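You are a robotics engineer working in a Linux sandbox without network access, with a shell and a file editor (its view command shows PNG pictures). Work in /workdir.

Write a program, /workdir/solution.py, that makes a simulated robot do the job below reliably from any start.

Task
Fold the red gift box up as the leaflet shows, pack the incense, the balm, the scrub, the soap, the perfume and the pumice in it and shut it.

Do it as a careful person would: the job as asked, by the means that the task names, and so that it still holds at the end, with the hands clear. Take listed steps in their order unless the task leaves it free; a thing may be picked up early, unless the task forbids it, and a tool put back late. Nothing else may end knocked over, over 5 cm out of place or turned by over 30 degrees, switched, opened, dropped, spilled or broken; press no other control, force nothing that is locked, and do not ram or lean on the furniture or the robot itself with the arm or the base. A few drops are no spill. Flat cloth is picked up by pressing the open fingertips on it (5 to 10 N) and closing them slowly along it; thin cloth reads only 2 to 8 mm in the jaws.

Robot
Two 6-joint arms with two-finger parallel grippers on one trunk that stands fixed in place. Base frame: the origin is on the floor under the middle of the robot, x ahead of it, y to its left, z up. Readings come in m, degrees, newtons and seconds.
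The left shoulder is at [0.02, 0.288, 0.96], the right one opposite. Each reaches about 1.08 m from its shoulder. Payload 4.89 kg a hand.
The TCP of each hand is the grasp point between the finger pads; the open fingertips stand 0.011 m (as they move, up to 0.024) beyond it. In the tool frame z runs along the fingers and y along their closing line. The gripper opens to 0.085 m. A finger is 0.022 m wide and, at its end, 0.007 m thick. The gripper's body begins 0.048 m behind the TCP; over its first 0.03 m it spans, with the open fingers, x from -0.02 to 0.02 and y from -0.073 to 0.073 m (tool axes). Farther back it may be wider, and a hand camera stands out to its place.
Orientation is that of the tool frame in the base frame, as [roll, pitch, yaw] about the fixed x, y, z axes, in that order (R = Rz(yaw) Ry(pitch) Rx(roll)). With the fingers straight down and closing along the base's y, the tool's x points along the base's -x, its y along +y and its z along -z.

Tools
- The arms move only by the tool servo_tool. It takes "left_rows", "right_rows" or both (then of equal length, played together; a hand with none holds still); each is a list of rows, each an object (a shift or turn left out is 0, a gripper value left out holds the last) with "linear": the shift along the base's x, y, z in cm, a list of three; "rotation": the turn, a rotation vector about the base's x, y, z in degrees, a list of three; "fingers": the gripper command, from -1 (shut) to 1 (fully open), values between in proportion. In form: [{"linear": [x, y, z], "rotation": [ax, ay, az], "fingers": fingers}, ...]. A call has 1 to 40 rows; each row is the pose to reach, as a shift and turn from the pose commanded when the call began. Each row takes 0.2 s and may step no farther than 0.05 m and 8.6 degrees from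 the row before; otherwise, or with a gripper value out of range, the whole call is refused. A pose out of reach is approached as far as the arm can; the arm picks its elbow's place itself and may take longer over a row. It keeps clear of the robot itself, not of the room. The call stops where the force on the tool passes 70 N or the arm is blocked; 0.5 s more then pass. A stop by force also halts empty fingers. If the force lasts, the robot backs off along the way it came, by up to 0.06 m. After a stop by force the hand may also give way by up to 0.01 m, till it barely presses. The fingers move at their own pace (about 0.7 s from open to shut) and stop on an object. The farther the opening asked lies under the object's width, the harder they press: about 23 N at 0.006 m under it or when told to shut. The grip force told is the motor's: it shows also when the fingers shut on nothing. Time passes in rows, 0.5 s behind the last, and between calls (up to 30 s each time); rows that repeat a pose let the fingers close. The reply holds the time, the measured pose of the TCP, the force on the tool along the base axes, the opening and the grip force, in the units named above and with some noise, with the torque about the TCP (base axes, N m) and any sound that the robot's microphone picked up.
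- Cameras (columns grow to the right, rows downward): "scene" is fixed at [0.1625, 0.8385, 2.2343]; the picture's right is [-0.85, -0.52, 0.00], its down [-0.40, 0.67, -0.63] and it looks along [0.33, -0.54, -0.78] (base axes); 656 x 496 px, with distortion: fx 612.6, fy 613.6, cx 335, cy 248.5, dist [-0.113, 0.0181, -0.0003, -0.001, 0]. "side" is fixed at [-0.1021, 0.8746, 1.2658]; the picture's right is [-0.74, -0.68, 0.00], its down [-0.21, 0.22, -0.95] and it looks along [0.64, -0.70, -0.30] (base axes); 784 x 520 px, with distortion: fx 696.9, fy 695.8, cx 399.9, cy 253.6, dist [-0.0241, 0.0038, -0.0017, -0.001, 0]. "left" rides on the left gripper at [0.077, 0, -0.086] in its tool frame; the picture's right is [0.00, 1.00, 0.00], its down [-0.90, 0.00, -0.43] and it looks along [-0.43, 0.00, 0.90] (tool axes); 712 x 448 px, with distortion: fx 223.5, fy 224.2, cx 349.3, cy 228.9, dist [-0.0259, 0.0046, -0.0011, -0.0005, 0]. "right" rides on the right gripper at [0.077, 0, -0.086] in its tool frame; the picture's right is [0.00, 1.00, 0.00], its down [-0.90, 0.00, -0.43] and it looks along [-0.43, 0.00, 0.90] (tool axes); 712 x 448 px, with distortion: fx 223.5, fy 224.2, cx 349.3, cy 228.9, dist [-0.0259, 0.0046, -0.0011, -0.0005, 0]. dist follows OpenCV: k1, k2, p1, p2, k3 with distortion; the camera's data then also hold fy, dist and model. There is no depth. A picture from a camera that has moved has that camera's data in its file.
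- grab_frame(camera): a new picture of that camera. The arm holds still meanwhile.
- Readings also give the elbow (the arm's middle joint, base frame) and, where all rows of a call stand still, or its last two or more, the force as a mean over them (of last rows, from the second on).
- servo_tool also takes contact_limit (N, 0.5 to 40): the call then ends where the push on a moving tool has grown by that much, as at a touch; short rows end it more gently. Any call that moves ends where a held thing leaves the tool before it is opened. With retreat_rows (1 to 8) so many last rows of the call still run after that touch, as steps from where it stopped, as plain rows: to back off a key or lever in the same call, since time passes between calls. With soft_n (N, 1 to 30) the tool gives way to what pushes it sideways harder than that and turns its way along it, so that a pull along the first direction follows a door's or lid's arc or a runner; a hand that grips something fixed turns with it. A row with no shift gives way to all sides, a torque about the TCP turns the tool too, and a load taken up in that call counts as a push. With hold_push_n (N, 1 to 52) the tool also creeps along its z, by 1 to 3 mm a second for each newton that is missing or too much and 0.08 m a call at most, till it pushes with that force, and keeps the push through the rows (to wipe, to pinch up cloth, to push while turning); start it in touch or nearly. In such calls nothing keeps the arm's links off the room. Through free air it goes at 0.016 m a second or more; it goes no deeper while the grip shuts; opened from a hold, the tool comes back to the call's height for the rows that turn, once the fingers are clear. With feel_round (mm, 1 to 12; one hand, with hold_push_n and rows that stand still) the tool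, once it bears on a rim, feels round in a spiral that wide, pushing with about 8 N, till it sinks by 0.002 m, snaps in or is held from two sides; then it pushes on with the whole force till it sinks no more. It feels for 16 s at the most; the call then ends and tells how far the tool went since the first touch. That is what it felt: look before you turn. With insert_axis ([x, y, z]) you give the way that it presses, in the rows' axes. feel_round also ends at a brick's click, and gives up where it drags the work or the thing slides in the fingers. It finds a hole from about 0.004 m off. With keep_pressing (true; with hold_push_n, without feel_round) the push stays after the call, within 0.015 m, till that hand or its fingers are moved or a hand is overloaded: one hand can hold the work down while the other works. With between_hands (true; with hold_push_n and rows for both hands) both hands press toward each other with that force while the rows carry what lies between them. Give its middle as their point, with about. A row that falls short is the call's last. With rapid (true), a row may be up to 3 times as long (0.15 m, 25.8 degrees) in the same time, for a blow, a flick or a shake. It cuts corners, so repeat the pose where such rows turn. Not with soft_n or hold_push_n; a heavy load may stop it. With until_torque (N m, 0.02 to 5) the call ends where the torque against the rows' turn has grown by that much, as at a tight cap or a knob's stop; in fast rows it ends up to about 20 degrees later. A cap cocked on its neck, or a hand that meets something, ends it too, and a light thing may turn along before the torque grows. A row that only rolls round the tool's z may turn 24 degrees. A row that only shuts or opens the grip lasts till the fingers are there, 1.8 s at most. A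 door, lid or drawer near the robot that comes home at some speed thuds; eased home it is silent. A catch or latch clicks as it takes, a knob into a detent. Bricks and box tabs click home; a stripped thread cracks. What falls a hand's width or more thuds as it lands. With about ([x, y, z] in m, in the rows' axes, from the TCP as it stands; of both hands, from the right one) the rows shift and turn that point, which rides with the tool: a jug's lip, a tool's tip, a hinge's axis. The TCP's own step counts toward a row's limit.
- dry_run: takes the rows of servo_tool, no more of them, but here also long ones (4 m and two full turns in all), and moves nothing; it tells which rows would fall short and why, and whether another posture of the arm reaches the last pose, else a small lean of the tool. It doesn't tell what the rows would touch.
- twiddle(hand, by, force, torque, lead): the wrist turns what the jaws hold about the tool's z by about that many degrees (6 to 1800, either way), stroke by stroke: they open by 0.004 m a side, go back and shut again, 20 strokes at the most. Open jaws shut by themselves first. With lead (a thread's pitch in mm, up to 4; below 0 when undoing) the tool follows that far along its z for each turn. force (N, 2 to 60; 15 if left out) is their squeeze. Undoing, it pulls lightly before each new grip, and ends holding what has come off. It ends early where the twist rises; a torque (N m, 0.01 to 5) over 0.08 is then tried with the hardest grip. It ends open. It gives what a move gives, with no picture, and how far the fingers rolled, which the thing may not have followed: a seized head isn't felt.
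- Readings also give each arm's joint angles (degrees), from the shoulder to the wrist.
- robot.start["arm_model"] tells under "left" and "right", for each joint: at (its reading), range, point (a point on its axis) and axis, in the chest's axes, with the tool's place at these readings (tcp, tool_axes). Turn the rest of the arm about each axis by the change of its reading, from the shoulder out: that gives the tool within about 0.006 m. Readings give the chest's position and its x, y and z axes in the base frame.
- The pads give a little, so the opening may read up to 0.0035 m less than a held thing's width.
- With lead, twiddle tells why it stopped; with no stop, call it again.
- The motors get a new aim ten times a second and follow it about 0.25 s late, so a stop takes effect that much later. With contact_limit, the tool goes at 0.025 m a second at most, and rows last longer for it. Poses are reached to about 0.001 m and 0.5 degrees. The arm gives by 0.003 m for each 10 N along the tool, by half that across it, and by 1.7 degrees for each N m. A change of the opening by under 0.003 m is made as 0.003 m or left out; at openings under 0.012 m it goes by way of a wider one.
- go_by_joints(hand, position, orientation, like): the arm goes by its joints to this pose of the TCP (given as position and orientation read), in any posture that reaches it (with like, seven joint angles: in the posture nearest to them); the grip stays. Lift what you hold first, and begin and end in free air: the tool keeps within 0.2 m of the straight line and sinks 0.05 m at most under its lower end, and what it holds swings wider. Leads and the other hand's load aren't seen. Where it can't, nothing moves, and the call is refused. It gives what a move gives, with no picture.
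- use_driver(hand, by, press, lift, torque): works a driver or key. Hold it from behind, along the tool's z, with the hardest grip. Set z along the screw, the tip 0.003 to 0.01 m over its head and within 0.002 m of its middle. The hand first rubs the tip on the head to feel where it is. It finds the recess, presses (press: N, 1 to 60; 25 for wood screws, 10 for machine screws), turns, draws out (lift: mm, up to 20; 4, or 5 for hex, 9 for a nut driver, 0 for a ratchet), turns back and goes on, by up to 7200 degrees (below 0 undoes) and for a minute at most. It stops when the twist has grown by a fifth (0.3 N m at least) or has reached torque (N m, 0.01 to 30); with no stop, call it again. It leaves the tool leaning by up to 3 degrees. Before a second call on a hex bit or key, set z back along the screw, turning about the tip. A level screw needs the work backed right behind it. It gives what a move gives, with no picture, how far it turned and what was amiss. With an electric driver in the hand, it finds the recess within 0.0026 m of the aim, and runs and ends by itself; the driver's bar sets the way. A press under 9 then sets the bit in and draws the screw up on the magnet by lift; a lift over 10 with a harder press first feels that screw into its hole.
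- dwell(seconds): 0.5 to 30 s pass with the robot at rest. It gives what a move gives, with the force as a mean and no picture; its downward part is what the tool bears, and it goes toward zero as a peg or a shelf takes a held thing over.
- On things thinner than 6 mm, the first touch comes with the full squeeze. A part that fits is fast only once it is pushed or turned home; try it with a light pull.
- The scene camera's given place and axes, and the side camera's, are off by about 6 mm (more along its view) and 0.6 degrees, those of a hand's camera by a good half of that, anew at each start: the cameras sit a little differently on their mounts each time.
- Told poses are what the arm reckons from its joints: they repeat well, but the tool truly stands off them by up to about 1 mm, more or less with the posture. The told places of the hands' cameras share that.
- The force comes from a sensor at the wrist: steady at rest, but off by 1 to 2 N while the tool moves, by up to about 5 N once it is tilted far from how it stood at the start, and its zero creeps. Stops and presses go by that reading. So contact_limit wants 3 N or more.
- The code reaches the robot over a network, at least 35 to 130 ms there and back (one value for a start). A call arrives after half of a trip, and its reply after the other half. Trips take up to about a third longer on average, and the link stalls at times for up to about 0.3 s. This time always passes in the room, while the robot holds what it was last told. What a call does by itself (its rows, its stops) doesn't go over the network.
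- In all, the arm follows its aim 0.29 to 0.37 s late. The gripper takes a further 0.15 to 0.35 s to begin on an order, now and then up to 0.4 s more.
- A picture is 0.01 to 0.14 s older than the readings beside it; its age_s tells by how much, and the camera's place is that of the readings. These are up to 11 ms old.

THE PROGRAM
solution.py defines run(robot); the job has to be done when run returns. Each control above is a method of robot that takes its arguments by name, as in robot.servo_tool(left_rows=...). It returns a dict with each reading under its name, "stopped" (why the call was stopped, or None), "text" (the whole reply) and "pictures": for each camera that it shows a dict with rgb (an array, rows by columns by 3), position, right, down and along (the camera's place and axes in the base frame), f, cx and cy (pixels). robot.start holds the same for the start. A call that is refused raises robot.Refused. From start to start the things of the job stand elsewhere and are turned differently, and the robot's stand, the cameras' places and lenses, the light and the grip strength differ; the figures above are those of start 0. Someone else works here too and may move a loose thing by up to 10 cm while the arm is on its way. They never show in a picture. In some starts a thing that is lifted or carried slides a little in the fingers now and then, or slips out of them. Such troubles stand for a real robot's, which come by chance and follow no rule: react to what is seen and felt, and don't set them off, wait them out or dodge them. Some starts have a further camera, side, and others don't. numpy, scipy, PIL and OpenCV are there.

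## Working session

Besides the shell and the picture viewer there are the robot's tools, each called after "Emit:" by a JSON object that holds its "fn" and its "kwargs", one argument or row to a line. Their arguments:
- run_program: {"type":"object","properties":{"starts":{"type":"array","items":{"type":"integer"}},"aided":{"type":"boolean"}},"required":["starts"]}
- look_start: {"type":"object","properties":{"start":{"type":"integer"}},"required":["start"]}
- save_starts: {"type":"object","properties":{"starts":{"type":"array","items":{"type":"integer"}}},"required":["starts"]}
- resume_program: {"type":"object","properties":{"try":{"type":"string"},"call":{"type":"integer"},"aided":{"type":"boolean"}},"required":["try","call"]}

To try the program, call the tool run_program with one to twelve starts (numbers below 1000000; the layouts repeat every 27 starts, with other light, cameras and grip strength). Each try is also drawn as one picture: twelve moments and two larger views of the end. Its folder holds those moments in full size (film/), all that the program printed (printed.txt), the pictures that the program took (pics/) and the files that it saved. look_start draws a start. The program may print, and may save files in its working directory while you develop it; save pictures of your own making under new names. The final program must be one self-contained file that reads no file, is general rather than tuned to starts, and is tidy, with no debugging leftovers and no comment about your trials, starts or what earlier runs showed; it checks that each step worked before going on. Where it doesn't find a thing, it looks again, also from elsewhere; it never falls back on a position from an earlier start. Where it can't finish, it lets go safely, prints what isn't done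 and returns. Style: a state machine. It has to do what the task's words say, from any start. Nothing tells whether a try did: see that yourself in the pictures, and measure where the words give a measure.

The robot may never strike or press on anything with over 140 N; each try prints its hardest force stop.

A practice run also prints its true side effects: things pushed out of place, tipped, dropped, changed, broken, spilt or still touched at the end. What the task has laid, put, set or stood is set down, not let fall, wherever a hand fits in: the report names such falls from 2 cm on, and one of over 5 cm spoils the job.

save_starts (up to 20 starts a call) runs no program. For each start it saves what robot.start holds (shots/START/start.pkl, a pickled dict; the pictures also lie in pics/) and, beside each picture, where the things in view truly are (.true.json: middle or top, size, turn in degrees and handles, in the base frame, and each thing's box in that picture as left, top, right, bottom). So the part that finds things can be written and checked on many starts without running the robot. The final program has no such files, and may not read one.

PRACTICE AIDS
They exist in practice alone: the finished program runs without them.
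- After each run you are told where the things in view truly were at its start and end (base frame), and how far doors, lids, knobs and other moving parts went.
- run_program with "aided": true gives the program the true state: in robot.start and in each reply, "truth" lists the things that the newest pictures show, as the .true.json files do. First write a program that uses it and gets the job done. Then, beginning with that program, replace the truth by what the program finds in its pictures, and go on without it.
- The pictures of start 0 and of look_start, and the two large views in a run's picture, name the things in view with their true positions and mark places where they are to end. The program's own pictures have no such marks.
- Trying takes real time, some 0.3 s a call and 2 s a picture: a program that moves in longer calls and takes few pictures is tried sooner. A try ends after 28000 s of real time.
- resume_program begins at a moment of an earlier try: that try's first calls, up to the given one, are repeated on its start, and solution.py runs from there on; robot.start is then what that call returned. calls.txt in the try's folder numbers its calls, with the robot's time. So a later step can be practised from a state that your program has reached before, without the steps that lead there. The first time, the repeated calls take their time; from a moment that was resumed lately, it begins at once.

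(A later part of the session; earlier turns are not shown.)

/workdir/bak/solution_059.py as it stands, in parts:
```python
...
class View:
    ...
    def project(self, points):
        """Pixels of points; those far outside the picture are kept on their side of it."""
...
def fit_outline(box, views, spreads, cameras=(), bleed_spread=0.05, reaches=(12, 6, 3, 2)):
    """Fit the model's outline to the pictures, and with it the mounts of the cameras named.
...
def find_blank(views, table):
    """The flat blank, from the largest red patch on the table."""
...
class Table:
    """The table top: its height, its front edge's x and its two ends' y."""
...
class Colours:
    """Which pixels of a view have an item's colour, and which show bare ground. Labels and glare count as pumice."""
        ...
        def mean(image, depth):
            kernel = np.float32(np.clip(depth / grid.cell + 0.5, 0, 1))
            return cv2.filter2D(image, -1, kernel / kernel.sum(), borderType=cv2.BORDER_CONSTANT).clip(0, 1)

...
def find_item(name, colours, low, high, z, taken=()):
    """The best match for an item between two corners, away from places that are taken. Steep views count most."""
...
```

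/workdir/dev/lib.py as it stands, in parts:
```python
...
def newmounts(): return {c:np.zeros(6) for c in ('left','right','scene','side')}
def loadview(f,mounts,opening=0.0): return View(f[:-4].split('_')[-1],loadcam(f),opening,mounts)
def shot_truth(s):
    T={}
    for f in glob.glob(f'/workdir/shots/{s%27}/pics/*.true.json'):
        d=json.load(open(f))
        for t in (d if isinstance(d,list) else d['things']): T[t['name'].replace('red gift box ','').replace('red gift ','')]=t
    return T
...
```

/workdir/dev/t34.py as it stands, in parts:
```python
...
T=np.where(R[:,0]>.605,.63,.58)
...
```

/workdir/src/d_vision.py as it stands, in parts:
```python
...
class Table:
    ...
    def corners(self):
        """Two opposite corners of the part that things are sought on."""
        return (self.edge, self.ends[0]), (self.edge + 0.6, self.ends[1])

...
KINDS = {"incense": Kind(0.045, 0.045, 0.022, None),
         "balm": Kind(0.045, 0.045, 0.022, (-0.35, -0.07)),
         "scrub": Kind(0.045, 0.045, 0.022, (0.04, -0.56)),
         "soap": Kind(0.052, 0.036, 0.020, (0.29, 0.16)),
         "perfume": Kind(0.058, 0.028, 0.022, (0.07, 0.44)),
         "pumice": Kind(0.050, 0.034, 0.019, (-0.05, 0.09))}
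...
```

View /tmp/v.png

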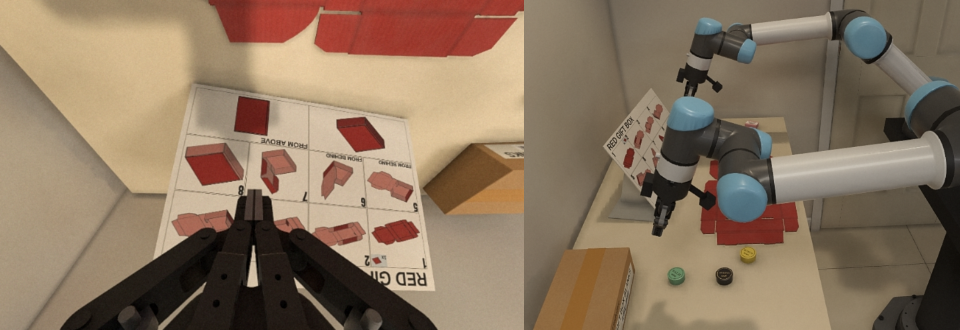

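Emit:
{"fn": "run_program", "kwargs": {
  "starts": [236,237,238,239,240,241,242,243,244,245]
}}

```text
start 236: the program ran to its end; ended at 1309 s after 564 calls; force stops 0; side effects: none; picture: runs/060_start236/film.png
truly, at the start (base frame, m): red gift box middle [0.836, -0.113, 0.741], turned 138.0 degrees; incense middle [0.972, 0.343, 0.751], turned -54.0 degrees; red gift box inside top [0.834, -0.114, 0.743], turned 138.0 degrees; balm middle [0.887, 0.324, 0.751], turned -111.0 degrees; scrub middle [0.757, 0.288, 0.751], turned -94.0 degrees; soap middle [0.857, -0.429, 0.75], turned -8.0 degrees; perfume middle [0.804, -0.508, 0.751], turned 154.0 degrees; pumice middle [1.029, -0.258, 0.749], turned -88.0 degrees; red gift box lid flap middle [0.632, -0.338, 0.741], turned to 0.0 degrees (shut 90.0, open 0.0); red gift box right lid wing middle [0.609, -0.192, 0.741], turned to 0.0 degrees (shut 90.0, open 0.0); red gift box lid middle [0.697, -0.267, 0.741], turned to -0.0 degrees (shut 90.0, open 0.0); red gift box left lid wing middle [0.781, -0.347, 0.741], turned to 0.0 degrees (shut 90.0, open 0.0); red gift box right back ear middle [0.671, -0.107, 0.741], turned to 0.0 degrees (shut 90.0, open 0.0); red gift box back wall middle [0.764, -0.192, 0.741], turned to -0.0 degrees (shut 90.0, open 0.0); red gift box right side middle [0.742, -0.028, 0.741], turned to 0.0 degrees (shut 90.0, open 0.0); red gift box right front ear middle [0.814, 0.051, 0.741], turned to -0.0 degrees (shut 90.0, open 0.0)
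truly, at the end (base frame, m): red gift box middle [0.755, 0.04, 0.741], turned -180.0 degrees; incense middle [0.808, 0.02, 0.754], turned 120.0 degrees; red gift box inside top [0.755, 0.038, 0.743], turned -180.0 degrees; balm middle [0.754, 0.011, 0.754], turned 66.0 degrees; scrub middle [0.701, 0.019, 0.754], turned 84.0 degrees; soap middle [0.805, 0.077, 0.753], turned 90.0 degrees; perfume middle [0.756, 0.073, 0.754], turned -91.0 degrees; pumice middle [0.707, 0.075, 0.752], turned -90.0 degrees; red gift box wall top middle [0.754, 0.119, 0.79], turned to 90.9 degrees (shut 90.0, open 0.0); red gift box front wall middle [0.754, 0.122, 0.766], turned to 89.4 degrees (shut 90.0, open 0.0); red gift box lid flap middle [0.754, 0.11, 0.77], turned to 86.9 degrees (shut 90.0, open 0.0); red gift box right front ear middle [0.682, 0.118, 0.766], turned to 89.6 degrees (shut 90.0, open 0.0); red gift box inner wall middle [0.754, 0.115, 0.766], turned to 88.3 degrees (shut 90.0, open 0.0); red gift box left front ear middle [0.826, 0.119, 0.766], turned to 89.6 degrees (shut 90.0, open 0.0)
truly, parts that move: red gift box lid flap turns from 90 (shut) to 0 (open) degrees: 0 at the start, 0 to 105.1 on the way, 86.9 at the end; red gift box right lid wing turns from 90 (shut) to 0 (open) degrees: 0 at the start, 0 to 172 on the way, 91.3 at the end; red gift box lid turns from 90 (shut) to 0 (open) degrees: -0 at the start, -0.7 to 92.7 on the way, 92.7 at the end; red gift box left lid wing turns from 90 (shut) to 0 (open) degrees: 0 at the start, 0 to 172 on the way, 90.7 at the end; red gift box right back ear turns from 90 (shut) to 0 (open) degrees: 0 at the start, -31.5 to 167.2 on the way, 89.4 at the end; red gift box back wall turns from 90 (shut)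 to 0 (open) degrees: -0 at the start, -0.1 to 90.5 on the way, 87.4 at the end; red gift box right side turns from 90 (shut) to 0 (open) degrees: 0 at the start, 0 to 148.3 on the way, 89.5 at the end; red gift box right front ear turns from 90 (shut) to 0 (open) degrees: -0 at the start, -31.6 to 166.7 on the way, 89.6 at the end
Trouble in packing the six things: a finger came down on something at the incense
Trouble in packing the six things: stopped in row 11 (right hand): the held thing left the tool; the commanded pose is now the measured one
Done: the box is folded, packed and shut.

start 237: the program ran to its end; ended at 1156 s after 482 calls; force stops 0; side effects: none; picture: runs/060_start237/film.png
truly, at the start (base frame, m): red gift box middle [0.784, 0.067, 0.741], turned -166.0 degrees; incense middle [0.75, 0.321, 0.751], turned 31.0 degrees; red gift box inside top [0.785, 0.065, 0.743], turned -166.0 degrees; balm middle [0.901, 0.314, 0.751], turned 108.0 degrees; scrub middle [0.762, 0.442, 0.751], turned 33.0 degrees; soap middle [0.71, -0.313, 0.75], turned -97.0 degrees; perfume middle [0.839, -0.331, 0.751], turned -43.0 degrees; pumice middle [0.842, -0.442, 0.749], turned 107.0 degrees; red gift box right lid wing middle [0.723, -0.166, 0.741], turned to 0.0 degrees (shut 90.0, open 0.0); red gift box right front ear middle [0.636, 0.14, 0.741], turned to -0.0 degrees (shut 90.0, open 0.0); red gift box right back ear middle [0.687, -0.066, 0.741], turned to 0.0 degrees (shut 90.0, open 0.0); red gift box lid flap middle [0.857, -0.228, 0.741], turned to 0.0 degrees (shut 90.0, open 0.0); red gift box lid middle [0.834, -0.135, 0.741], turned to 0.0 degrees (shut 90.0, open 0.0); red gift box inner wall middle [0.745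, 0.223, 0.741], turned to -0.0 degrees (shut 90.0, open 0.0); red gift box wall top middle [0.752, 0.197, 0.741], turned to -0.0 degrees (shut 90.0, open 0.0); red gift box back wall middle [0.81, -0.037, 0.741], turned to -0.0 degrees (shut 90.0, open 0.0)
truly, at the end (base frame, m): red gift box middle [0.752, 0.039, 0.741], turned -180.0 degrees; incense middle [0.807, 0.014, 0.754], turned -150.0 degrees; red gift box inside top [0.752, 0.037, 0.743], turned -180.0 degrees; balm middle [0.752, 0.007, 0.754], turned -72.0 degrees; scrub middle [0.697, 0.014, 0.754], turned -147.0 degrees; soap middle [0.802, 0.072, 0.753], turned -91.0 degrees; perfume middle [0.752, 0.068, 0.754], turned 90.0 degrees; pumice middle [0.703, 0.072, 0.752], turned -90.0 degrees; red gift box wall top middle [0.751, 0.117, 0.79], turned to 90.9 degrees (shut 90.0, open 0.0); red gift box front wall middle [0.751, 0.121, 0.766], turned to 89.4 degrees (shut 90.0, open 0.0); red gift box lid flap middle [0.751, 0.109, 0.77], turned to 86.9 degrees (shut 90.0, open 0.0); red gift box right front ear middle [0.679, 0.117, 0.766], turned to 89.6 degrees (shut 90.0, open 0.0); red gift box inner wall middle [0.751, 0.114, 0.766], turned to 88.2 degrees (shut 90.0, open 0.0); red gift box left front ear middle [0.823, 0.117, 0.766], turned to 89.6 degrees (shut 90.0, open 0.0)
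truly, parts that move: red gift box right lid wing turns from 90 (shut) to 0 (open) degrees: 0 at the start, 0 to 172 on the way, 90.5 at the end; red gift box right front ear turns from 90 (shut) to 0 (open) degrees: -0 at the start, -31.6 to 168.6 on the way, 89.6 at the end; red gift box right back ear turns from 90 (shut) to 0 (open) degrees: 0 at the start, -31.6 to 166.3 on the way, 89.4 at the end; red gift box lid flap turns from 90 (shut) to 0 (open) degrees: 0 at the start, 0 to 104.4 on the way, 86.9 at the end; red gift box lid turns from 90 (shut) to 0 (open) degrees: 0 at the start, -0.7 to 92.7 on the way, 92.7 at the end; red gift box inner wall turns from 90 (shut) to 0 (open) degrees: -0 at the start, -0 to 110.8 on the way, 88.2 at the end; red gift box wall top turns from 90 (shut) to 0 (open) degrees: -0 at the start, -0 to 95 on the way, 90.9 at the end; red gift box back wall turns from 90 (shut) to 0 (open) degrees: -0 at the start, -0.1 to 90.5 on the way, 87.4 at the end
Done: the box is folded, packed and shut.

start 238: the program ran to its end; ended at 1084 s after 457 calls; force stops 0; side effects: none; picture: runs/060_start238/film.png
truly, at the start (base frame, m): red gift box middle [0.747, -0.129, 0.741], turned 147.0 degrees; incense middle [0.851, 0.198, 0.751], turned 19.0 degrees; red gift box inside top [0.746, -0.13, 0.743], turned 147.0 degrees; balm middle [0.672, 0.179, 0.751], turned -76.0 degrees; scrub middle [0.925, 0.093, 0.751], turned 23.0 degrees; soap middle [0.74, -0.522, 0.75], turned 115.0 degrees; perfume middle [0.867, -0.381, 0.751], turned 138.0 degrees; pumice middle [0.902, -0.523, 0.749], turned -99.0 degrees; red gift box lid flap middle [0.583, -0.384, 0.741], turned to 0.0 degrees (shut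 90.0, open 0.0); red gift box lid middle [0.635, -0.303, 0.741], turned to -0.0 degrees (shut 90.0, open 0.0); red gift box right lid wing middle [0.536, -0.243, 0.741], turned to 0.0 degrees (shut 90.0, open 0.0); red gift box left lid wing middle [0.731, -0.368, 0.741], turned to 0.0 degrees (shut 90.0, open 0.0); red gift box back wall middle [0.69, -0.218, 0.741], turned to -0.0 degrees (shut 90.0, open 0.0); red gift box right back ear middle [0.584, -0.15, 0.741], turned to 0.0 degrees (shut 90.0, open 0.0); red gift box left back ear middle [0.796, -0.286, 0.741], turned to 0.0 degrees (shut 90.0, open 0.0)
truly, at the end (base frame, m): red gift box middle [0.701, 0.041, 0.741], turned 180.0 degrees; incense middle [0.754, 0.021, 0.754], turned -161.0 degrees; red gift box inside top [0.701, 0.04, 0.743], turned 180.0 degrees; balm middle [0.699, 0.012, 0.754], turned 104.0 degrees; scrub middle [0.644, 0.02, 0.754], turned -157.0 degrees; soap middle [0.748, 0.078, 0.753], turned -90.0 degrees; perfume middle [0.699, 0.075, 0.754], turned -90.0 degrees; pumice middle [0.65, 0.075, 0.752], turned -90.0 degrees; red gift box wall top middle [0.701, 0.12, 0.79], turned to 91.0 degrees (shut 90.0, open 0.0); red gift box front wall middle [0.701, 0.123, 0.766], turned to 89.4 degrees (shut 90.0, open 0.0); red gift box lid flap middle [0.701, 0.112, 0.77], turned to 87.0 degrees (shut 90.0, open 0.0); red gift box inner wall middle [0.701, 0.116, 0.766], turned to 88.2 degrees (shut 90.0, open 0.0); red gift box left front ear middle [0.773, 0.12, 0.766], turned to 89.6 degrees (shut 90.0, open 0.0); red gift box right front ear middle [0.628, 0.12, 0.766], turned to 89.6 degrees (shut 90.0, open 0.0)
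truly, parts that move: red gift box lid flap turns from 90 (shut) to 0 (open) degrees: 0 at the start, 0 to 103.5 on the way, 87 at the end; red gift box lid turns from 90 (shut) to 0 (open) degrees: -0 at the start, -0.8 to 92.6 on the way, 92.6 at the end; red gift box right lid wing turns from 90 (shut) to 0 (open) degrees: 0 at the start, 0 to 172 on the way, 90.2 at the end; red gift box left lid wing turns from 90 (shut) to 0 (open) degrees: 0 at the start, 0 to 172 on the way, 94.1 at the end; red gift box back wall turns from 90 (shut) to 0 (open) degrees: -0 at the start, -0.1 to 90.5 on the way, 87.4 at the end; red gift box right back ear turns from 90 (shut) to 0 (open) degrees: 0 at the start, -29.3 to 167 on the way, 89.4 at the end; red gift box left back ear turns from 90 (shut) to 0 (open) degrees: 0 at the start, -19.4 to 167.8 on the way, 89.4 at the end; red gift box right side turns from 90 (shut) to 0 (open) degrees: 0 at the start, 0 to 147.7 on the way, 89.5 at the end
Done: the box is folded, packed and shut.

start 239: the program ran to its end; ended at 1052 s after 459 calls; force stops 0; side effects: none; picture: runs/060_start239/film.png
truly, at the start (base frame, m): red gift box middle [0.829, 0.105, 0.741], turned 160.0 degrees; incense middle [0.774, 0.347, 0.751], turned -160.0 degrees; red gift box inside top [0.828, 0.103, 0.743], turned 160.0 degrees; balm middle [1.056, 0.421, 0.751], turned -161.0 degrees; scrub middle [0.963, 0.375, 0.751], turned 1.0 degrees; soap middle [0.788, -0.381, 0.75], turned -81.0 degrees; perfume middle [0.681, -0.384, 0.751], turned 118.0 degrees; pumice middle [0.759, -0.277, 0.749], turned 38.0 degrees; red gift box lid flap middle [0.722, -0.18, 0.741], turned to 0.0 degrees (shut 90.0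, open 0.0); red gift box right lid wing middle [0.646, -0.052, 0.741], turned to 0.0 degrees (shut 90.0, open 0.0); red gift box lid middle [0.756, -0.089, 0.741], turned to 0.0 degrees (shut 90.0, open 0.0)
truly, at the end (base frame, m): red gift box middle [0.755, 0.04, 0.741], turned 180.0 degrees; incense middle [0.81, 0.018, 0.754], turned 19.0 degrees; red gift box inside top [0.755, 0.038, 0.743], turned 180.0 degrees; balm middle [0.756, 0.01, 0.754], turned -146.0 degrees; scrub middle [0.701, 0.02, 0.754], turned -179.0 degrees; soap middle [0.805, 0.075, 0.753], turned 89.0 degrees; perfume middle [0.756, 0.072, 0.754], turned -90.0 degrees; pumice middle [0.706, 0.074, 0.752], turned 89.0 degrees; red gift box wall top middle [0.755, 0.118, 0.79], turned to 90.9 degrees (shut 90.0, open 0.0); red gift box front wall middle [0.755, 0.122, 0.766], turned to 89.4 degrees (shut 90.0, open 0.0); red gift box right front ear middle [0.682, 0.119, 0.766], turned to 89.6 degrees (shut 90.0, open 0.0); red gift box lid flap middle [0.755, 0.11, 0.77], turned to 86.9 degrees (shut 90.0, open 0.0); red gift box inner wall middle [0.755, 0.114, 0.766], turned to 88.2 degrees (shut 90.0, open 0.0); red gift box left front ear middle [0.827, 0.118, 0.766], turned to 89.6 degrees (shut 90.0, open 0.0)
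truly, parts that move: red gift box lid flap turns from 90 (shut) to 0 (open) degrees: 0 at the start, 0 to 101.8 on the way, 86.9 at the end; red gift box right lid wing turns from 90 (shut) to 0 (open) degrees: 0 at the start, 0 to 172 on the way, 90.9 at the end; red gift box lid turns from 90 (shut) to 0 (open) degrees: 0 at the start, -0.8 to 92.7 on the way, 92.7 at the end; red gift box right front ear turns from 90 (shut) to 0 (open) degrees: -0 at the start, -28.7 to 167.7 on the way, 89.6 at the end; red gift box back wall turns from 90 (shut) to 0 (open) degrees: 0 at the start, -0.1 to 90.5 on the way, 87.4 at the end; red gift box right side turns from 90 (shut) to 0 (open) degrees: 0 at the start, 0 to 147.5 on the way, 89.5 at the end; red gift box right back ear turns from 90 (shut) to 0 (open) degrees: 0 at the start, -28.7 to 168.1 on the way, 89.3 at the end; red gift box front wall turns from 90 (shut) to 0 (open) degrees: -0 at the start, -0 to 90.7 on the way, 89.4 at the end
Done: the box is folded, packed and shut.

start 240: the program ran to its end; ended at 106 s after 61 calls; force stops 0; side effects: none; picture: runs/060_start240/film.png
truly, at the start (base frame, m): red gift box middle [0.795, 0.016, 0.741], turned -178.0 degrees; incense middle [0.791, 0.279, 0.751], turned -53.0 degrees; red gift box inside top [0.795, 0.014, 0.743], turned -178.0 degrees; balm middle [0.696, 0.303, 0.751], turned 175.0 degrees; scrub middle [0.634, 0.177, 0.751], turned -42.0 degrees; soap middle [0.676, -0.51, 0.75], turned -139.0 degrees; perfume middle [0.621, -0.307, 0.751], turned -76.0 degrees; pumice middle [0.885, -0.464, 0.749], turned 39.0 degrees; red gift box right lid wing middle [0.686, -0.198, 0.741], turned to 0.0 degrees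 (shut 90.0, open 0.0); red gift box right front ear middle [0.666, 0.12, 0.741], turned to -0.0 degrees (shut 90.0, open 0.0); red gift box inner wall middle [0.79, 0.178, 0.741], turned to -0.0 degrees (shut 90.0, open 0.0); red gift box wall top middle [0.791, 0.15, 0.741], turned to -0.0 degrees (shut 90.0, open 0.0); red gift box lid flap middle [0.804, -0.288, 0.741], turned to 0.0 degrees (shut 90.0, open 0.0); red gift box front wall middle [0.792, 0.122, 0.741], turned to -0.0 degrees (shut 90.0, open 0.0); red gift box right back ear middle [0.672, -0.093, 0.741], turned to 0.0 degrees (shut 90.0, open 0.0); red gift box lid middle [0.801, -0.191, 0.741], turned to 0.0 degrees (shut 90.0, open 0.0)
truly, at the end (base frame, m): red gift box middle [0.795, 0.016, 0.741], turned -178.0 degrees; incense middle [0.791, 0.279, 0.751], turned -53.0 degrees; red gift box inside top [0.795, 0.015, 0.743], turned -178.0 degrees; balm middle [0.696, 0.303, 0.751], turned 175.0 degrees; scrub middle [0.634, 0.177, 0.751], turned -42.0 degrees; soap middle [0.676, -0.51, 0.75], turned -139.0 degrees; perfume middle [0.621, -0.307, 0.751], turned -76.0 degrees; pumice middle [0.885, -0.464, 0.749], turned 39.0 degrees; gift box leaflet middle [1.108, -0.169, 0.873], turned -78.0 degrees; red gift box left lid wing middle [0.917, -0.191, 0.742], turned to -0.0 degrees (shut 90.0, open 0.0); red gift box lid flap middle [0.804, -0.287, 0.741], turned to 0.0 degrees (shut 90.0, open 0.0); gift box carton middle [1.155, 0.38, 0.785], turned -88.0 degrees; red gift box left front ear middle [0.918, 0.127, 0.742], turned to 0.0 degrees (shut 90.0, open 0.0); red gift box lid middle [0.801, -0.191, 0.742], turned to -0.0 degrees (shut 90.0, open 0.0); red gift box inner wall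 middle [0.791, 0.178, 0.742], turned to -0.0 degrees (shut 90.0, open 0.0); red gift box left back ear middle [0.924, -0.086, 0.742], turned to 0.0 degrees (shut 90.0, open 0.0)
truly, parts that move: red gift box right lid wing turns from 90 (shut) to 0 (open) degrees: 0 at the start, 0 to 0 on the way, 0 at the end; red gift box right front ear turns from 90 (shut) to 0 (open) degrees: -0 at the start, -0 to -0 on the way, -0 at the end; red gift box inner wall turns from 90 (shut) to 0 (open) degrees: -0 at the start, -0 to -0 on the way, -0 at the end; red gift box wall top turns from 90 (shut) to 0 (open) degrees: -0 at the start, -0 to -0 on the way, -0 at the end; red gift box lid flap turns from 90 (shut) to 0 (open) degrees: 0 at the start, 0 to 0 on the way, 0 at the end; red gift box front wall turns from 90 (shut) to 0 (open) degrees: -0 at the start, -0 to -0 on the way, 0 at the end; red gift box right back ear turns from 90 (shut) to 0 (open) degrees: 0 at the start, 0 to 0 on the way, 0 at the end; red gift box lid turns from 90 (shut) to 0 (open) degrees: 0 at the start, 0 to 0 on the way, -0 at the end
Trouble in finding the box and the six things: the scrub is not in sight
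Trouble in finding the box and the six things: the scrub is not in sight
Trouble in finding the box and the six things: the scrub is not in sight
Trouble in finding the box and the six things: the scrub is not in sight
Not done: measuring the blank; folding up the far side; folding up the near side; folding in the back ears; folding in the front ears; raising the front wall; locking the inner wall; raising the back wall; folding in the lid's far wing; folding in the lid's near wing; folding in the lid's flap; standing the box on its floor again; packing the six things; checking that nothing is left out; shutting the lid. Packed: nothing.

start 241: the program ran to its end; ended at 1114 s after 466 calls; force stops 0; side effects: none; picture: runs/060_start241/film.png
truly, at the start (base frame, m): red gift box middle [0.815, -0.097, 0.741], turned 153.0 degrees; incense middle [0.734, 0.22, 0.751], turned 165.0 degrees; red gift box inside top [0.814, -0.099, 0.743], turned 153.0 degrees; balm middle [0.943, 0.264, 0.751], turned -53.0 degrees; scrub middle [0.929, 0.174, 0.751], turned -58.0 degrees; soap middle [0.99, -0.26, 0.75], turned 109.0 degrees; perfume middle [0.717, -0.54, 0.751], turned 100.0 degrees; pumice middle [0.895, -0.466, 0.749], turned 67.0 degrees; red gift box lid flap middle [0.679, -0.369, 0.741], turned to 0.0 degrees (shut 90.0, open 0.0); red gift box lid middle [0.722, -0.283, 0.741], turned to 0.0 degrees (shut 90.0, open 0.0); red gift box left lid wing middle [0.824, -0.337, 0.741], turned to 0.0 degrees (shut 90.0, open 0.0); red gift box right lid wing middle [0.617, -0.234, 0.741], turned to 0.0 degrees (shut 90.0, open 0.0); red gift box back wall middle [0.767, -0.192, 0.741], turned to -0.0 degrees (shut 90.0, open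 0.0); red gift box left back ear middle [0.88, -0.248, 0.741], turned to 0.0 degrees (shut 90.0, open 0.0); red gift box right back ear middle [0.655, -0.135, 0.741], turned to 0.0 degrees (shut 90.0, open 0.0); red gift box left side middle [0.928, -0.154, 0.741], turned to 0.0 degrees (shut 90.0, open 0.0)
truly, at the end (base frame, m): red gift box middle [0.752, 0.04, 0.741], turned -180.0 degrees; incense middle [0.808, 0.015, 0.754], turned -12.0 degrees; red gift box inside top [0.752, 0.038, 0.743], turned -180.0 degrees; balm middle [0.753, 0.008, 0.754], turned 132.0 degrees; scrub middle [0.699, 0.016, 0.754], turned 122.0 degrees; soap middle [0.802, 0.072, 0.753], turned -90.0 degrees; perfume middle [0.754, 0.068, 0.754], turned -90.0 degrees; pumice middle [0.703, 0.072, 0.752], turned 90.0 degrees; red gift box wall top middle [0.752, 0.118, 0.791], turned to 90.5 degrees (shut 90.0, open 0.0); red gift box front wall middle [0.752, 0.121, 0.766], turned to 89.4 degrees (shut 90.0, open 0.0); red gift box lid flap middle [0.752, 0.11, 0.77], turned to 86.9 degrees (shut 90.0, open 0.0); red gift box right front ear middle [0.68, 0.118, 0.766], turned to 89.6 degrees (shut 90.0, open 0.0); red gift box inner wall middle [0.752, 0.114, 0.766], turned to 88.7 degrees (shut 90.0, open 0.0); red gift box left front ear middle [0.824, 0.118, 0.766], turned to 89.6 degrees (shut 90.0, open 0.0)
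truly, parts that move: red gift box lid flap turns from 90 (shut) to 0 (open) degrees: 0 at the start, 0 to 107.4 on the way, 86.9 at the end; red gift box lid turns from 90 (shut) to 0 (open) degrees: 0 at the start, -0.7 to 92.7 on the way, 92.7 at the end; red gift box left lid wing turns from 90 (shut) to 0 (open) degrees: 0 at the start, 0 to 172 on the way, 91 at the end; red gift box right lid wing turns from 90 (shut) to 0 (open) degrees: 0 at the start, 0 to 172 on the way, 91.5 at the end; red gift box back wall turns from 90 (shut) to 0 (open) degrees: -0 at the start, -0 to 90.5 on the way, 87.4 at the end; red gift box left back ear turns from 90 (shut) to 0 (open) degrees: 0 at the start, -20.1 to 169.4 on the way, 89.5 at the end; red gift box right back ear turns from 90 (shut) to 0 (open) degrees: 0 at the start, -30.2 to 166.4 on the way, 89.4 at the end; red gift box left side turns from 90 (shut) to 0 (open) degrees: 0 at the start, 0 to 144.1 on the way, 91.1 at the end
Done: the box is folded, packed and shut.

start 242: the program ran to its end; ended at 1147 s after 479 calls; force stops 0; side effects: none; picture: runs/060_start242/film.png
truly, at the start (base frame, m): red gift box middle [0.796, 0.051, 0.741], turned 159.0 degrees; incense middle [0.664, 0.354, 0.751], turned -37.0 degrees; red gift box inside top [0.795, 0.05, 0.743], turned 159.0 degrees; balm middle [1.012, 0.282, 0.751], turned -62.0 degrees; scrub middle [0.922, 0.271, 0.751], turned -112.0 degrees; soap middle [0.677, -0.453, 0.75], turned 172.0 degrees; perfume middle [0.943, -0.284, 0.751], turned 120.0 degrees; pumice middle [0.791, -0.333, 0.749], turned -49.0 degrees; red gift box right front ear middle [0.717, 0.197, 0.741], turned to -0.0 degrees (shut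 90.0, open 0.0); red gift box right lid wing middle [0.612, -0.103, 0.741], turned to 0.0 degrees (shut 90.0, open 0.0); red gift box right side middle [0.678, 0.097, 0.741], turned to 0.0 degrees (shut 90.0, open 0.0); red gift box lid flap middle [0.687, -0.232, 0.741], turned to 0.0 degrees (shut 90.0, open 0.0); red gift box inner wall middle [0.854, 0.202, 0.741], turned to -0.0 degrees (shut 90.0, open 0.0); red gift box wall top middle [0.844, 0.177, 0.741], turned to -0.0 degrees (shut 90.0, open 0.0); red gift box front wall middle [0.834, 0.151, 0.741], turned to -0.0 degrees (shut 90.0, open 0.0); red gift box lid middle [0.722, -0.142, 0.741], turned to 0.0 degrees (shut 90.0, open 0.0)
truly, at the end (base frame, m): red gift box middle [0.701, 0.039, 0.741], turned -180.0 degrees; incense middle [0.754, 0.017, 0.754], turned 143.0 degrees; red gift box inside top [0.701, 0.037, 0.743], turned -180.0 degrees; balm middle [0.698, 0.008, 0.754], turned -2.0 degrees; scrub middle [0.645, 0.016, 0.754], turned 68.0 degrees; soap middle [0.75, 0.074, 0.753], turned -90.0 degrees; perfume middle [0.7, 0.07, 0.754], turned -91.0 degrees; pumice middle [0.651, 0.079, 0.752], turned 90.0 degrees; red gift box wall top middle [0.701, 0.118, 0.79], turned to 90.9 degrees (shut 90.0, open 0.0); red gift box front wall middle [0.701, 0.121, 0.766], turned to 89.4 degrees (shut 90.0, open 0.0); red gift box lid flap middle [0.701, 0.109, 0.77], turned to 86.8 degrees (shut 90.0, open 0.0); red gift box inner wall middle [0.701, 0.114, 0.766], turned to 88.3 degrees (shut 90.0, open 0.0); red gift box left front ear middle [0.772, 0.118, 0.766], turned to 89.6 degrees (shut 90.0, open 0.0); red gift box right front ear middle [0.628, 0.117, 0.766], turned to 89.6 degrees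 (shut 90.0, open 0.0)
truly, parts that move: red gift box right front ear turns from 90 (shut) to 0 (open) degrees: -0 at the start, -32.5 to 168.8 on the way, 89.6 at the end; red gift box right lid wing turns from 90 (shut) to 0 (open) degrees: 0 at the start, 0 to 172 on the way, 90.5 at the end; red gift box right side turns from 90 (shut) to 0 (open) degrees: 0 at the start, 0 to 148.6 on the way, 89.5 at the end; red gift box lid flap turns from 90 (shut) to 0 (open) degrees: 0 at the start, 0 to 107.8 on the way, 86.8 at the end; red gift box inner wall turns from 90 (shut) to 0 (open) degrees: -0 at the start, -0 to 110.8 on the way, 88.3 at the end; red gift box wall top turns from 90 (shut) to 0 (open) degrees: -0 at the start, -0 to 95 on the way, 90.9 at the end; red gift box front wall turns from 90 (shut) to 0 (open) degrees: -0 at the start, -0 to 91.6 on the way, 89.4 at the end; red gift box lid turns from 90 (shut) to 0 (open) degrees: 0 at the start, -0.7 to 92.8 on the way, 92.8 at the end
Trouble in raising the back wall: the box lies away from its place
Done: the box is folded, packed and shut.

start 243: the program ran to its end; ended at 1197 s after 493 calls; force stops 0; side effects: none; picture: runs/060_start243/film.png
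truly, at the start (base frame, m): red gift box middle [0.83, -0.134, 0.741], turned -166.0 degrees; incense middle [0.763, 0.208, 0.751], turned 153.0 degrees; red gift box inside top [0.83, -0.136, 0.743], turned -166.0 degrees; balm middle [0.739, 0.299, 0.751], turned 5.0 degrees; scrub middle [0.874, 0.364, 0.751], turned -40.0 degrees; soap middle [0.769, -0.499, 0.75], turned -3.0 degrees; perfume middle [0.721, -0.35, 0.751], turned 93.0 degrees; pumice middle [0.659, -0.367, 0.749], turned -114.0 degrees; red gift box right lid wing middle [0.768, -0.366, 0.741], turned to 0.0 degrees (shut 90.0, open 0.0); red gift box right back ear middle [0.733, -0.267, 0.741], turned to 0.0 degrees (shut 90.0, open 0.0); red gift box lid middle [0.88, -0.335, 0.741], turned to 0.0 degrees (shut 90.0, open 0.0); red gift box lid flap middle [0.903, -0.429, 0.741], turned to 0.0 degrees (shut 90.0, open 0.0); red gift box right side middle [0.707, -0.165, 0.741], turned to 0.0 degrees (shut 90.0, open 0.0); red gift box back wall middle [0.855, -0.237, 0.741], turned to -0.0 degrees (shut 90.0, open 0.0); red gift box left lid wing middle [0.993, -0.31, 0.741], turned to 0.0 degrees (shut 90.0, open 0.0); red gift box inner wall middle [0.791, 0.023, 0.741], turned to -0.0 degrees (shut 90.0, open 0.0)
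truly, at the end (base frame, m): red gift box middle [0.753, 0.039, 0.741], turned 180.0 degrees; incense middle [0.808, 0.016, 0.754], turned -28.0 degrees; red gift box inside top [0.752, 0.038, 0.743], turned 180.0 degrees; balm middle [0.753, 0.008, 0.754], turned -175.0 degrees; scrub middle [0.699, 0.016, 0.754], turned 140.0 degrees; soap middle [0.804, 0.073, 0.753], turned 89.0 degrees; perfume middle [0.755, 0.07, 0.754], turned -91.0 degrees; pumice middle [0.706, 0.073, 0.752], turned 89.0 degrees; red gift box wall top middle [0.753, 0.118, 0.79], turned to 91.2 degrees (shut 90.0, open 0.0); red gift box front wall middle [0.753, 0.121, 0.766], turned to 89.4 degrees (shut 90.0, open 0.0); red gift box lid flap middle [0.753, 0.11, 0.77], turned to 86.9 degrees (shut 90.0, open 0.0); red gift box right front ear middle [0.68, 0.118, 0.766], turned to 89.6 degrees (shut 90.0, open 0.0); red gift box inner wall middle [0.753, 0.114, 0.766], turned to 87.9 degrees (shut 90.0, open 0.0); red gift box left front ear middle [0.824, 0.118, 0.766], turned to 89.6 degrees (shut 90.0, open 0.0)
truly, parts that move: red gift box right lid wing turns from 90 (shut) to 0 (open) degrees: 0 at the start, 0 to 172 on the way, 91 at the end; red gift box right back ear turns from 90 (shut) to 0 (open) degrees: 0 at the start, -28.6 to 166.6 on the way, 89.4 at the end; red gift box lid turns from 90 (shut) to 0 (open) degrees: 0 at the start, -0.7 to 92.7 on the way, 92.7 at the end; red gift box lid flap turns from 90 (shut) to 0 (open) degrees: 0 at the start, 0 to 105.9 on the way, 86.9 at the end; red gift box right side turns from 90 (shut) to 0 (open) degrees: 0 at the start, 0 to 147.5 on the way, 89.5 at the end; red gift box back wall turns from 90 (shut) to 0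 (open) degrees: -0 at the start, -0 to 90.5 on the way, 87.4 at the end; red gift box left lid wing turns from 90 (shut) to 0 (open) degrees: 0 at the start, 0 to 172 on the way, 90.6 at the end; red gift box inner wall turns from 90 (shut) to 0 (open) degrees: -0 at the start, -0 to 111.3 on the way, 87.9 at the end
Trouble in moving things out of the box's way: there is no free place for the pumice
Done: the box is folded, packed and shut.

start 244: the program ran to its end; ended at 1074 s after 475 calls; force stops 0; side effects: none; picture: runs/060_start244/film.png
truly, at the start (base frame, m): red gift box middle [0.77, 0.031, 0.741], turned -172.0 degrees; incense middle [0.762, 0.383, 0.751], turned -73.0 degrees; red gift box inside top [0.77, 0.03, 0.743], turned -172.0 degrees; balm middle [0.681, 0.305, 0.751], turned 108.0 degrees; scrub middle [1.013, 0.261, 0.751], turned 97.0 degrees; soap middle [0.747, -0.352, 0.75], turned -159.0 degrees; perfume middle [0.993, -0.294, 0.751], turned 165.0 degrees; pumice middle [0.806, -0.434, 0.749], turned 99.0 degrees; red gift box inner wall middle [0.749, 0.191, 0.741], turned to 0.0 degrees (shut 90.0, open 0.0); red gift box wall top middle [0.752, 0.164, 0.741], turned to -0.0 degrees (shut 90.0, open 0.0); red gift box front wall middle [0.756, 0.137, 0.741], turned to -0.0 degrees (shut 90.0, open 0.0); red gift box right front ear middle [0.631, 0.121, 0.741], turned to -0.0 degrees (shut 90.0, open 0.0); red gift box right lid wing middle [0.683, -0.192, 0.741], turned to 0.0 degrees (shut 90.0, open 0.0); red gift box left front ear middle [0.881, 0.154, 0.741], turned to -0.0 degrees (shut 90.0, open 0.0); red gift box right back ear middle [0.659, -0.09, 0.741], turned to 0.0 degrees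 (shut 90.0, open 0.0); red gift box lid flap middle [0.81, -0.27, 0.741], turned to 0.0 degrees (shut 90.0, open 0.0)
truly, at the end (base frame, m): red gift box middle [0.754, 0.039, 0.741], turned -180.0 degrees; incense middle [0.808, 0.017, 0.754], turned 107.0 degrees; red gift box inside top [0.754, 0.038, 0.743], turned -180.0 degrees; balm middle [0.753, 0.009, 0.754], turned -71.0 degrees; scrub middle [0.699, 0.017, 0.754], turned 157.0 degrees; soap middle [0.803, 0.075, 0.753], turned -90.0 degrees; perfume middle [0.754, 0.071, 0.754], turned -90.0 degrees; pumice middle [0.705, 0.074, 0.752], turned -90.0 degrees; red gift box wall top middle [0.753, 0.118, 0.79], turned to 91.2 degrees (shut 90.0, open 0.0); red gift box front wall middle [0.753, 0.121, 0.766], turned to 89.4 degrees (shut 90.0, open 0.0); red gift box lid flap middle [0.753, 0.11, 0.77], turned to 86.9 degrees (shut 90.0, open 0.0); red gift box right front ear middle [0.681, 0.118, 0.766], turned to 89.6 degrees (shut 90.0, open 0.0); red gift box inner wall middle [0.753, 0.114, 0.766], turned to 87.9 degrees (shut 90.0, open 0.0); red gift box left front ear middle [0.825, 0.118, 0.766], turned to 89.6 degrees (shut 90.0, open 0.0)
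truly, parts that move: red gift box inner wall turns from 90 (shut) to 0 (open) degrees: 0 at the start, 0 to 110.7 on the way, 87.9 at the end; red gift box wall top turns from 90 (shut) to 0 (open) degrees: -0 at the start, -0 to 95 on the way, 91.2 at the end; red gift box front wall turns from 90 (shut) to 0 (open) degrees: -0 at the start, -0 to 91 on the way, 89.4 at the end; red gift box right front ear turns from 90 (shut) to 0 (open) degrees: -0 at the start, -29.7 to 170 on the way, 89.6 at the end; red gift box right lid wing turns from 90 (shut) to 0 (open) degrees: 0 at the start, 0 to 172 on the way, 91 at the end; red gift box left front ear turns from 90 (shut) to 0 (open) degrees: -0 at the start, -19.6 to 167.7 on the way, 89.6 at the end; red gift box right back ear turns from 90 (shut) to 0 (open) degrees: 0 at the start, -29.7 to 167.2 on the way, 89.4 at the end; red gift box lid flap turns from 90 (shut) to 0 (open) degrees: 0 at the start, 0 to 105.4 on the way, 86.9 at the end
Trouble in packing the six things: the scrub is not where it was
Done: the box is folded, packed and shut.

start 245: the program ran to its end; ended at 1077 s after 468 calls; force stops 0; side effects: none; picture: runs/060_start245/film.png
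truly, at the start (base frame, m): red gift box middle [0.779, 0.007, 0.741], turned 177.0 degrees; incense middle [0.77, 0.267, 0.751], turned 22.0 degrees; red gift box inside top [0.779, 0.005, 0.743], turned 177.0 degrees; balm middle [0.898, 0.388, 0.751], turned 151.0 degrees; scrub middle [0.947, 0.276, 0.751], turned -88.0 degrees; soap middle [0.766, -0.461, 0.75], turned 28.0 degrees; perfume middle [0.832, -0.363, 0.751], turned 36.0 degrees; pumice middle [0.97, -0.352, 0.749], turned -153.0 degrees; red gift box inner wall middle [0.787, 0.168, 0.741], turned to -0.0 degrees (shut 90.0, open 0.0); red gift box wall top middle [0.786, 0.141, 0.741], turned to -0.0 degrees (shut 90.0, open 0.0); red gift box right front ear middle [0.659, 0.121, 0.741], turned to -0.0 degrees (shut 90.0, open 0.0); red gift box front wall middle [0.785, 0.113, 0.741], turned to -0.0 degrees (shut 90.0, open 0.0); red gift box left front ear middle [0.911, 0.108, 0.741], turned to -0.0 degrees (shut 90.0, open 0.0); red gift box right lid wing middle [0.653, -0.197, 0.741], turned to 0.0 degrees (shut 90.0, open 0.0); red gift box right side middle [0.653, 0.013, 0.741], turned to 0.0 degrees (shut 90.0, open 0.0); red gift box lid flap middle [0.764, -0.297, 0.741], turned to 0.0 degrees (shut 90.0, open 0.0)
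truly, at the end (base frame, m): red gift box middle [0.753, 0.04, 0.741], turned 180.0 degrees; incense middle [0.808, 0.017, 0.754], turned -158.0 degrees; red gift box inside top [0.753, 0.038, 0.743], turned 180.0 degrees; balm middle [0.753, 0.01, 0.754], turned -29.0 degrees; scrub middle [0.698, 0.017, 0.754], turned 91.0 degrees; soap middle [0.803, 0.073, 0.753], turned -91.0 degrees; perfume middle [0.753, 0.069, 0.754], turned 90.0 degrees; pumice middle [0.704, 0.075, 0.752], turned -90.0 degrees; red gift box wall top middle [0.753, 0.118, 0.79], turned to 91.4 degrees (shut 90.0, open 0.0); red gift box front wall middle [0.753, 0.122, 0.766], turned to 89.4 degrees (shut 90.0, open 0.0); red gift box lid flap middle [0.753, 0.11, 0.77], turned to 86.9 degrees (shut 90.0, open 0.0); red gift box right front ear middle [0.681, 0.118, 0.766], turned to 89.6 degrees (shut 90.0, open 0.0); red gift box inner wall middle [0.753, 0.114, 0.766], turned to 87.8 degrees (shut 90.0, open 0.0); red gift box left front ear middle [0.825, 0.118, 0.766], turned to 89.6 degrees (shut 90.0, open 0.0)
truly, parts that move: red gift box inner wall turns from 90 (shut) to 0 (open) degrees: -0 at the start, -0 to 110.7 on the way, 87.8 at the end; red gift box wall top turns from 90 (shut) to 0 (open) degrees: -0 at the start, -0 to 95 on the way, 91.4 at the end; red gift box right front ear turns from 90 (shut) to 0 (open) degrees: -0 at the start, -29 to 168.3 on the way, 89.6 at the end; red gift box front wall turns from 90 (shut) to 0 (open) degrees: -0 at the start, -0.1 to 90.8 on the way, 89.4 at the end; red gift box left front ear turns from 90 (shut) to 0 (open) degrees: -0 at the start, -18.2 to 166.1 on the way, 89.6 at the end; red gift box right lid wing turns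 from 90 (shut) to 0 (open) degrees: 0 at the start, 0 to 172 on the way, 90.3 at the end; red gift box right side turns from 90 (shut) to 0 (open) degrees: 0 at the start, 0 to 147.6 on the way, 89.6 at the end; red gift box lid flap turns from 90 (shut) to 0 (open) degrees: 0 at the start, 0 to 104.4 on the way, 86.9 at the end
Done: the box is folded, packed and shut.
```

```bash
cd /workdir
cd dev; cat > t37.py <<'E'
from lib import *
d='/workdir/runs/060_start240/pics/'
fs=('002_left','003_right','014_left','015_right','016_scene')
m=newmounts(); V=[loadview(d+f+'.png',m) for f in fs]
box=find_blank(V[:2],.75); box.origin[2]=.74; box=fit_outline(box,V[:4],{"x":.01,"y":.01,"heading":2},reaches=(12,8,6))[0]; table=Table(V[:4],box); print(vars(table))
p=np.array([.634,.177]); ims=[]
for f,v in zip(fs,V):
    c=Colours(v,table,box); it=find_item('scrub',[c],p-.04,p+.04,.74)
    x,y=np.int32(v.project(np.r_[p,.762])); 
    if not (25<x<v.rgb.shape[1]-25 and 25<y<v.rgb.shape[0]-25): print(f,'off',x,y); continue
    L=np.log(v.rgb); H=L[...,[0,2]]-L[...,1:2]; tx,ty=np.int32(v.project(np.r_[p+(0.03,0.05),.74]))
    print(f,'%.2f'%it.score,'rel hue',(np.median(H[y-4:y+5,x-4:x+5].reshape(-1,2),axis=0)-H[ty-2:ty+3,tx-2:tx+3].mean((0,1))).round(2),v.rgb[y,x].round(),v.rgb[ty,tx].round())
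    s=(slice(y-25,y+25),slice(x-25,x+25))
    a=np.uint8(v.rgb.clip(0,255))[s][:,:,::-1]; k=np.dstack([np.uint8(k[s])*255 for k in (c.masks['pumice'],c.masks['bare'],c.masks['scrub'])]); ims.append(cv2.resize(np.vstack([a,k]),None,fx=3,fy=3,interpolation=0))
cv2.imwrite('/tmp/v.png',np.hstack(ims))
E
OMP_NUM_THREADS=1 python3 t37.py | sed 's/np.float64//g'
```

```text
{'z': (0.74), 'edge': (0.5784998455902081), 'ends': [(-0.6544787164438213), (0.5487981307159542)]}
002_left 0.12 rel hue [-0.   -0.25] [257. 257. 176.] [256. 256. 224.]
003_right 0.31 rel hue [ 0.01 -0.26] [220. 197. 127.] [215. 195. 163.]
014_left off 337 5
015_right off 611 10
016_scene 0.67 rel hue [ 0.04 -0.5 ] [212. 183.  85.] [223. 202. 163.]
```

View /tmp/v.png

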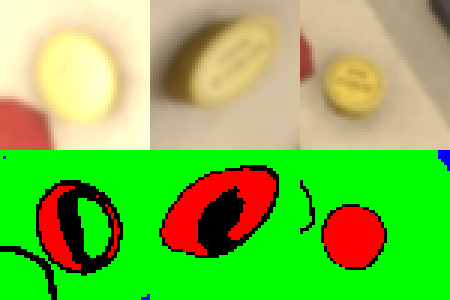

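```bash
cd /workdir/dev
cat > t38.py <<'E'
from lib import *
import os
from multiprocessing import Pool
def probe(d):
    n=int(d.split('start')[1]); T=shot_truth(n)
    fs=sorted(f for f in glob.glob(d+'/pics/*.png') if not os.path.basename(f).startswith('000'))[:5]
    if 'scene' not in fs[4]: fs[4]=d+'/pics/000_scene.png'
    m=newmounts(); V=[loadview(f,m) for f in fs]
    box=find_blank(V[:2],0.75); box.origin[2]=0.74; box=fit_outline(box,V[:4],{"x":.01,"y":.01,"heading":2},reaches=(12,8,6))[0]
    table=Table(V[:4],box); C=[Colours(v,table,box) for v in V]; out={}
    for name in NAMES:
        p=np.array(T[name]['centre'][:2]); others=[np.array(T[k]['centre']) for k in KINDS if k!=name]
        it=find_item(name,C,p-.03,p+.03,.74)
        false=find_item(name,C,*table.corners(),.74,others+[p+(a,b) for a in (-.015,.015) for b in (-.015,.015)]) if FALSE else it
        out[name]=(it.score,np.linalg.norm(it.p[:2]-p),false.score)
    return n,out
NAMES=sys.argv[1].split(','); FALSE=len(sys.argv)>2
D=sorted(glob.glob('/workdir/runs/05[156]_start*')+glob.glob('/workdir/runs/060_start*'))
R=Pool(4).map(probe,D)
for name in NAMES:
    print(name,'low',[(n,'%.2f'%o[name][0]) for n,o in sorted(R,key=lambda r:r[1][name][0])[:4]],'med %.2f'%np.median([o[name][0] for n,o in R]),'maxerr %.3f'%max(o[name][1] for n,o in R),*(['false',[(n,'%.2f'%o[name][2]) for n,o in sorted(R,key=lambda r:-r[1][name][2])[:2]]] if FALSE else []))
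E
export OMP_NUM_THREADS=1 OPENBLAS_NUM_THREADS=1; time timeout 560 python3 t38.py incense,balm,scrub,soap,perfume,pumice f
python3 - <<'E'
import json,glob,cv2,numpy as np
fs=[f for f in sorted(glob.glob('/workdir/runs/060_start244/pics/*left.json')) if int(f.split('/')[-1][:3])>380 and json.load(open(f))['position'][2]<1.0 and json.load(open(f))['position'][0]>.85]
print([(f.split('/')[-1][:3],np.round(json.load(open(f))['position'],2).tolist()) for f in fs])
cv2.imwrite('/tmp/v.png',np.hstack([cv2.imread(f[:-5]+'.png')[90:290,250:450] for f in fs[:5]]))
E
```

```text
incense low [(231, '0.36'), (228, '0.42'), (232, '0.51'), (224, '0.57')] med 0.72 maxerr 0.012 false [(238, '0.24'), (131, '0.21')]
balm low [(238, '0.57'), (221, '0.57'), (129, '0.63'), (131, '0.63')] med 0.83 maxerr 0.013 false [(241, '0.17'), (227, '0.14')]
scrub low [(240, '0.30'), (132, '0.37'), (223, '0.54'), (217, '0.56')] med 0.67 maxerr 0.017 false [(241, '0.18'), (217, '0.15')]
soap low [(241, '0.43'), (219, '0.48'), (222, '0.49'), (242, '0.58')] med 0.72 maxerr 0.013 false [(230, '0.29'), (225, '0.27')]
perfume low [(134, '0.45'), (231, '0.46'), (240, '0.47'), (233, '0.47')] med 0.56 maxerr 0.011 false [(133, '0.38'), (223, '0.36')]
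pumice low [(128, '0.65'), (216, '0.69'), (229, '0.71'), (230, '0.72')] med 0.79 maxerr 0.011 false [(236, '0.58'), (241, '0.54')]
[('385', [0.89, 0.02, 0.95]), ('410', [1.02, 0.26, 0.96]), ('427', [1.02, 0.26, 0.96])]
real	5m6.151s
user	9m18.782s
sys	0m26.389s
```

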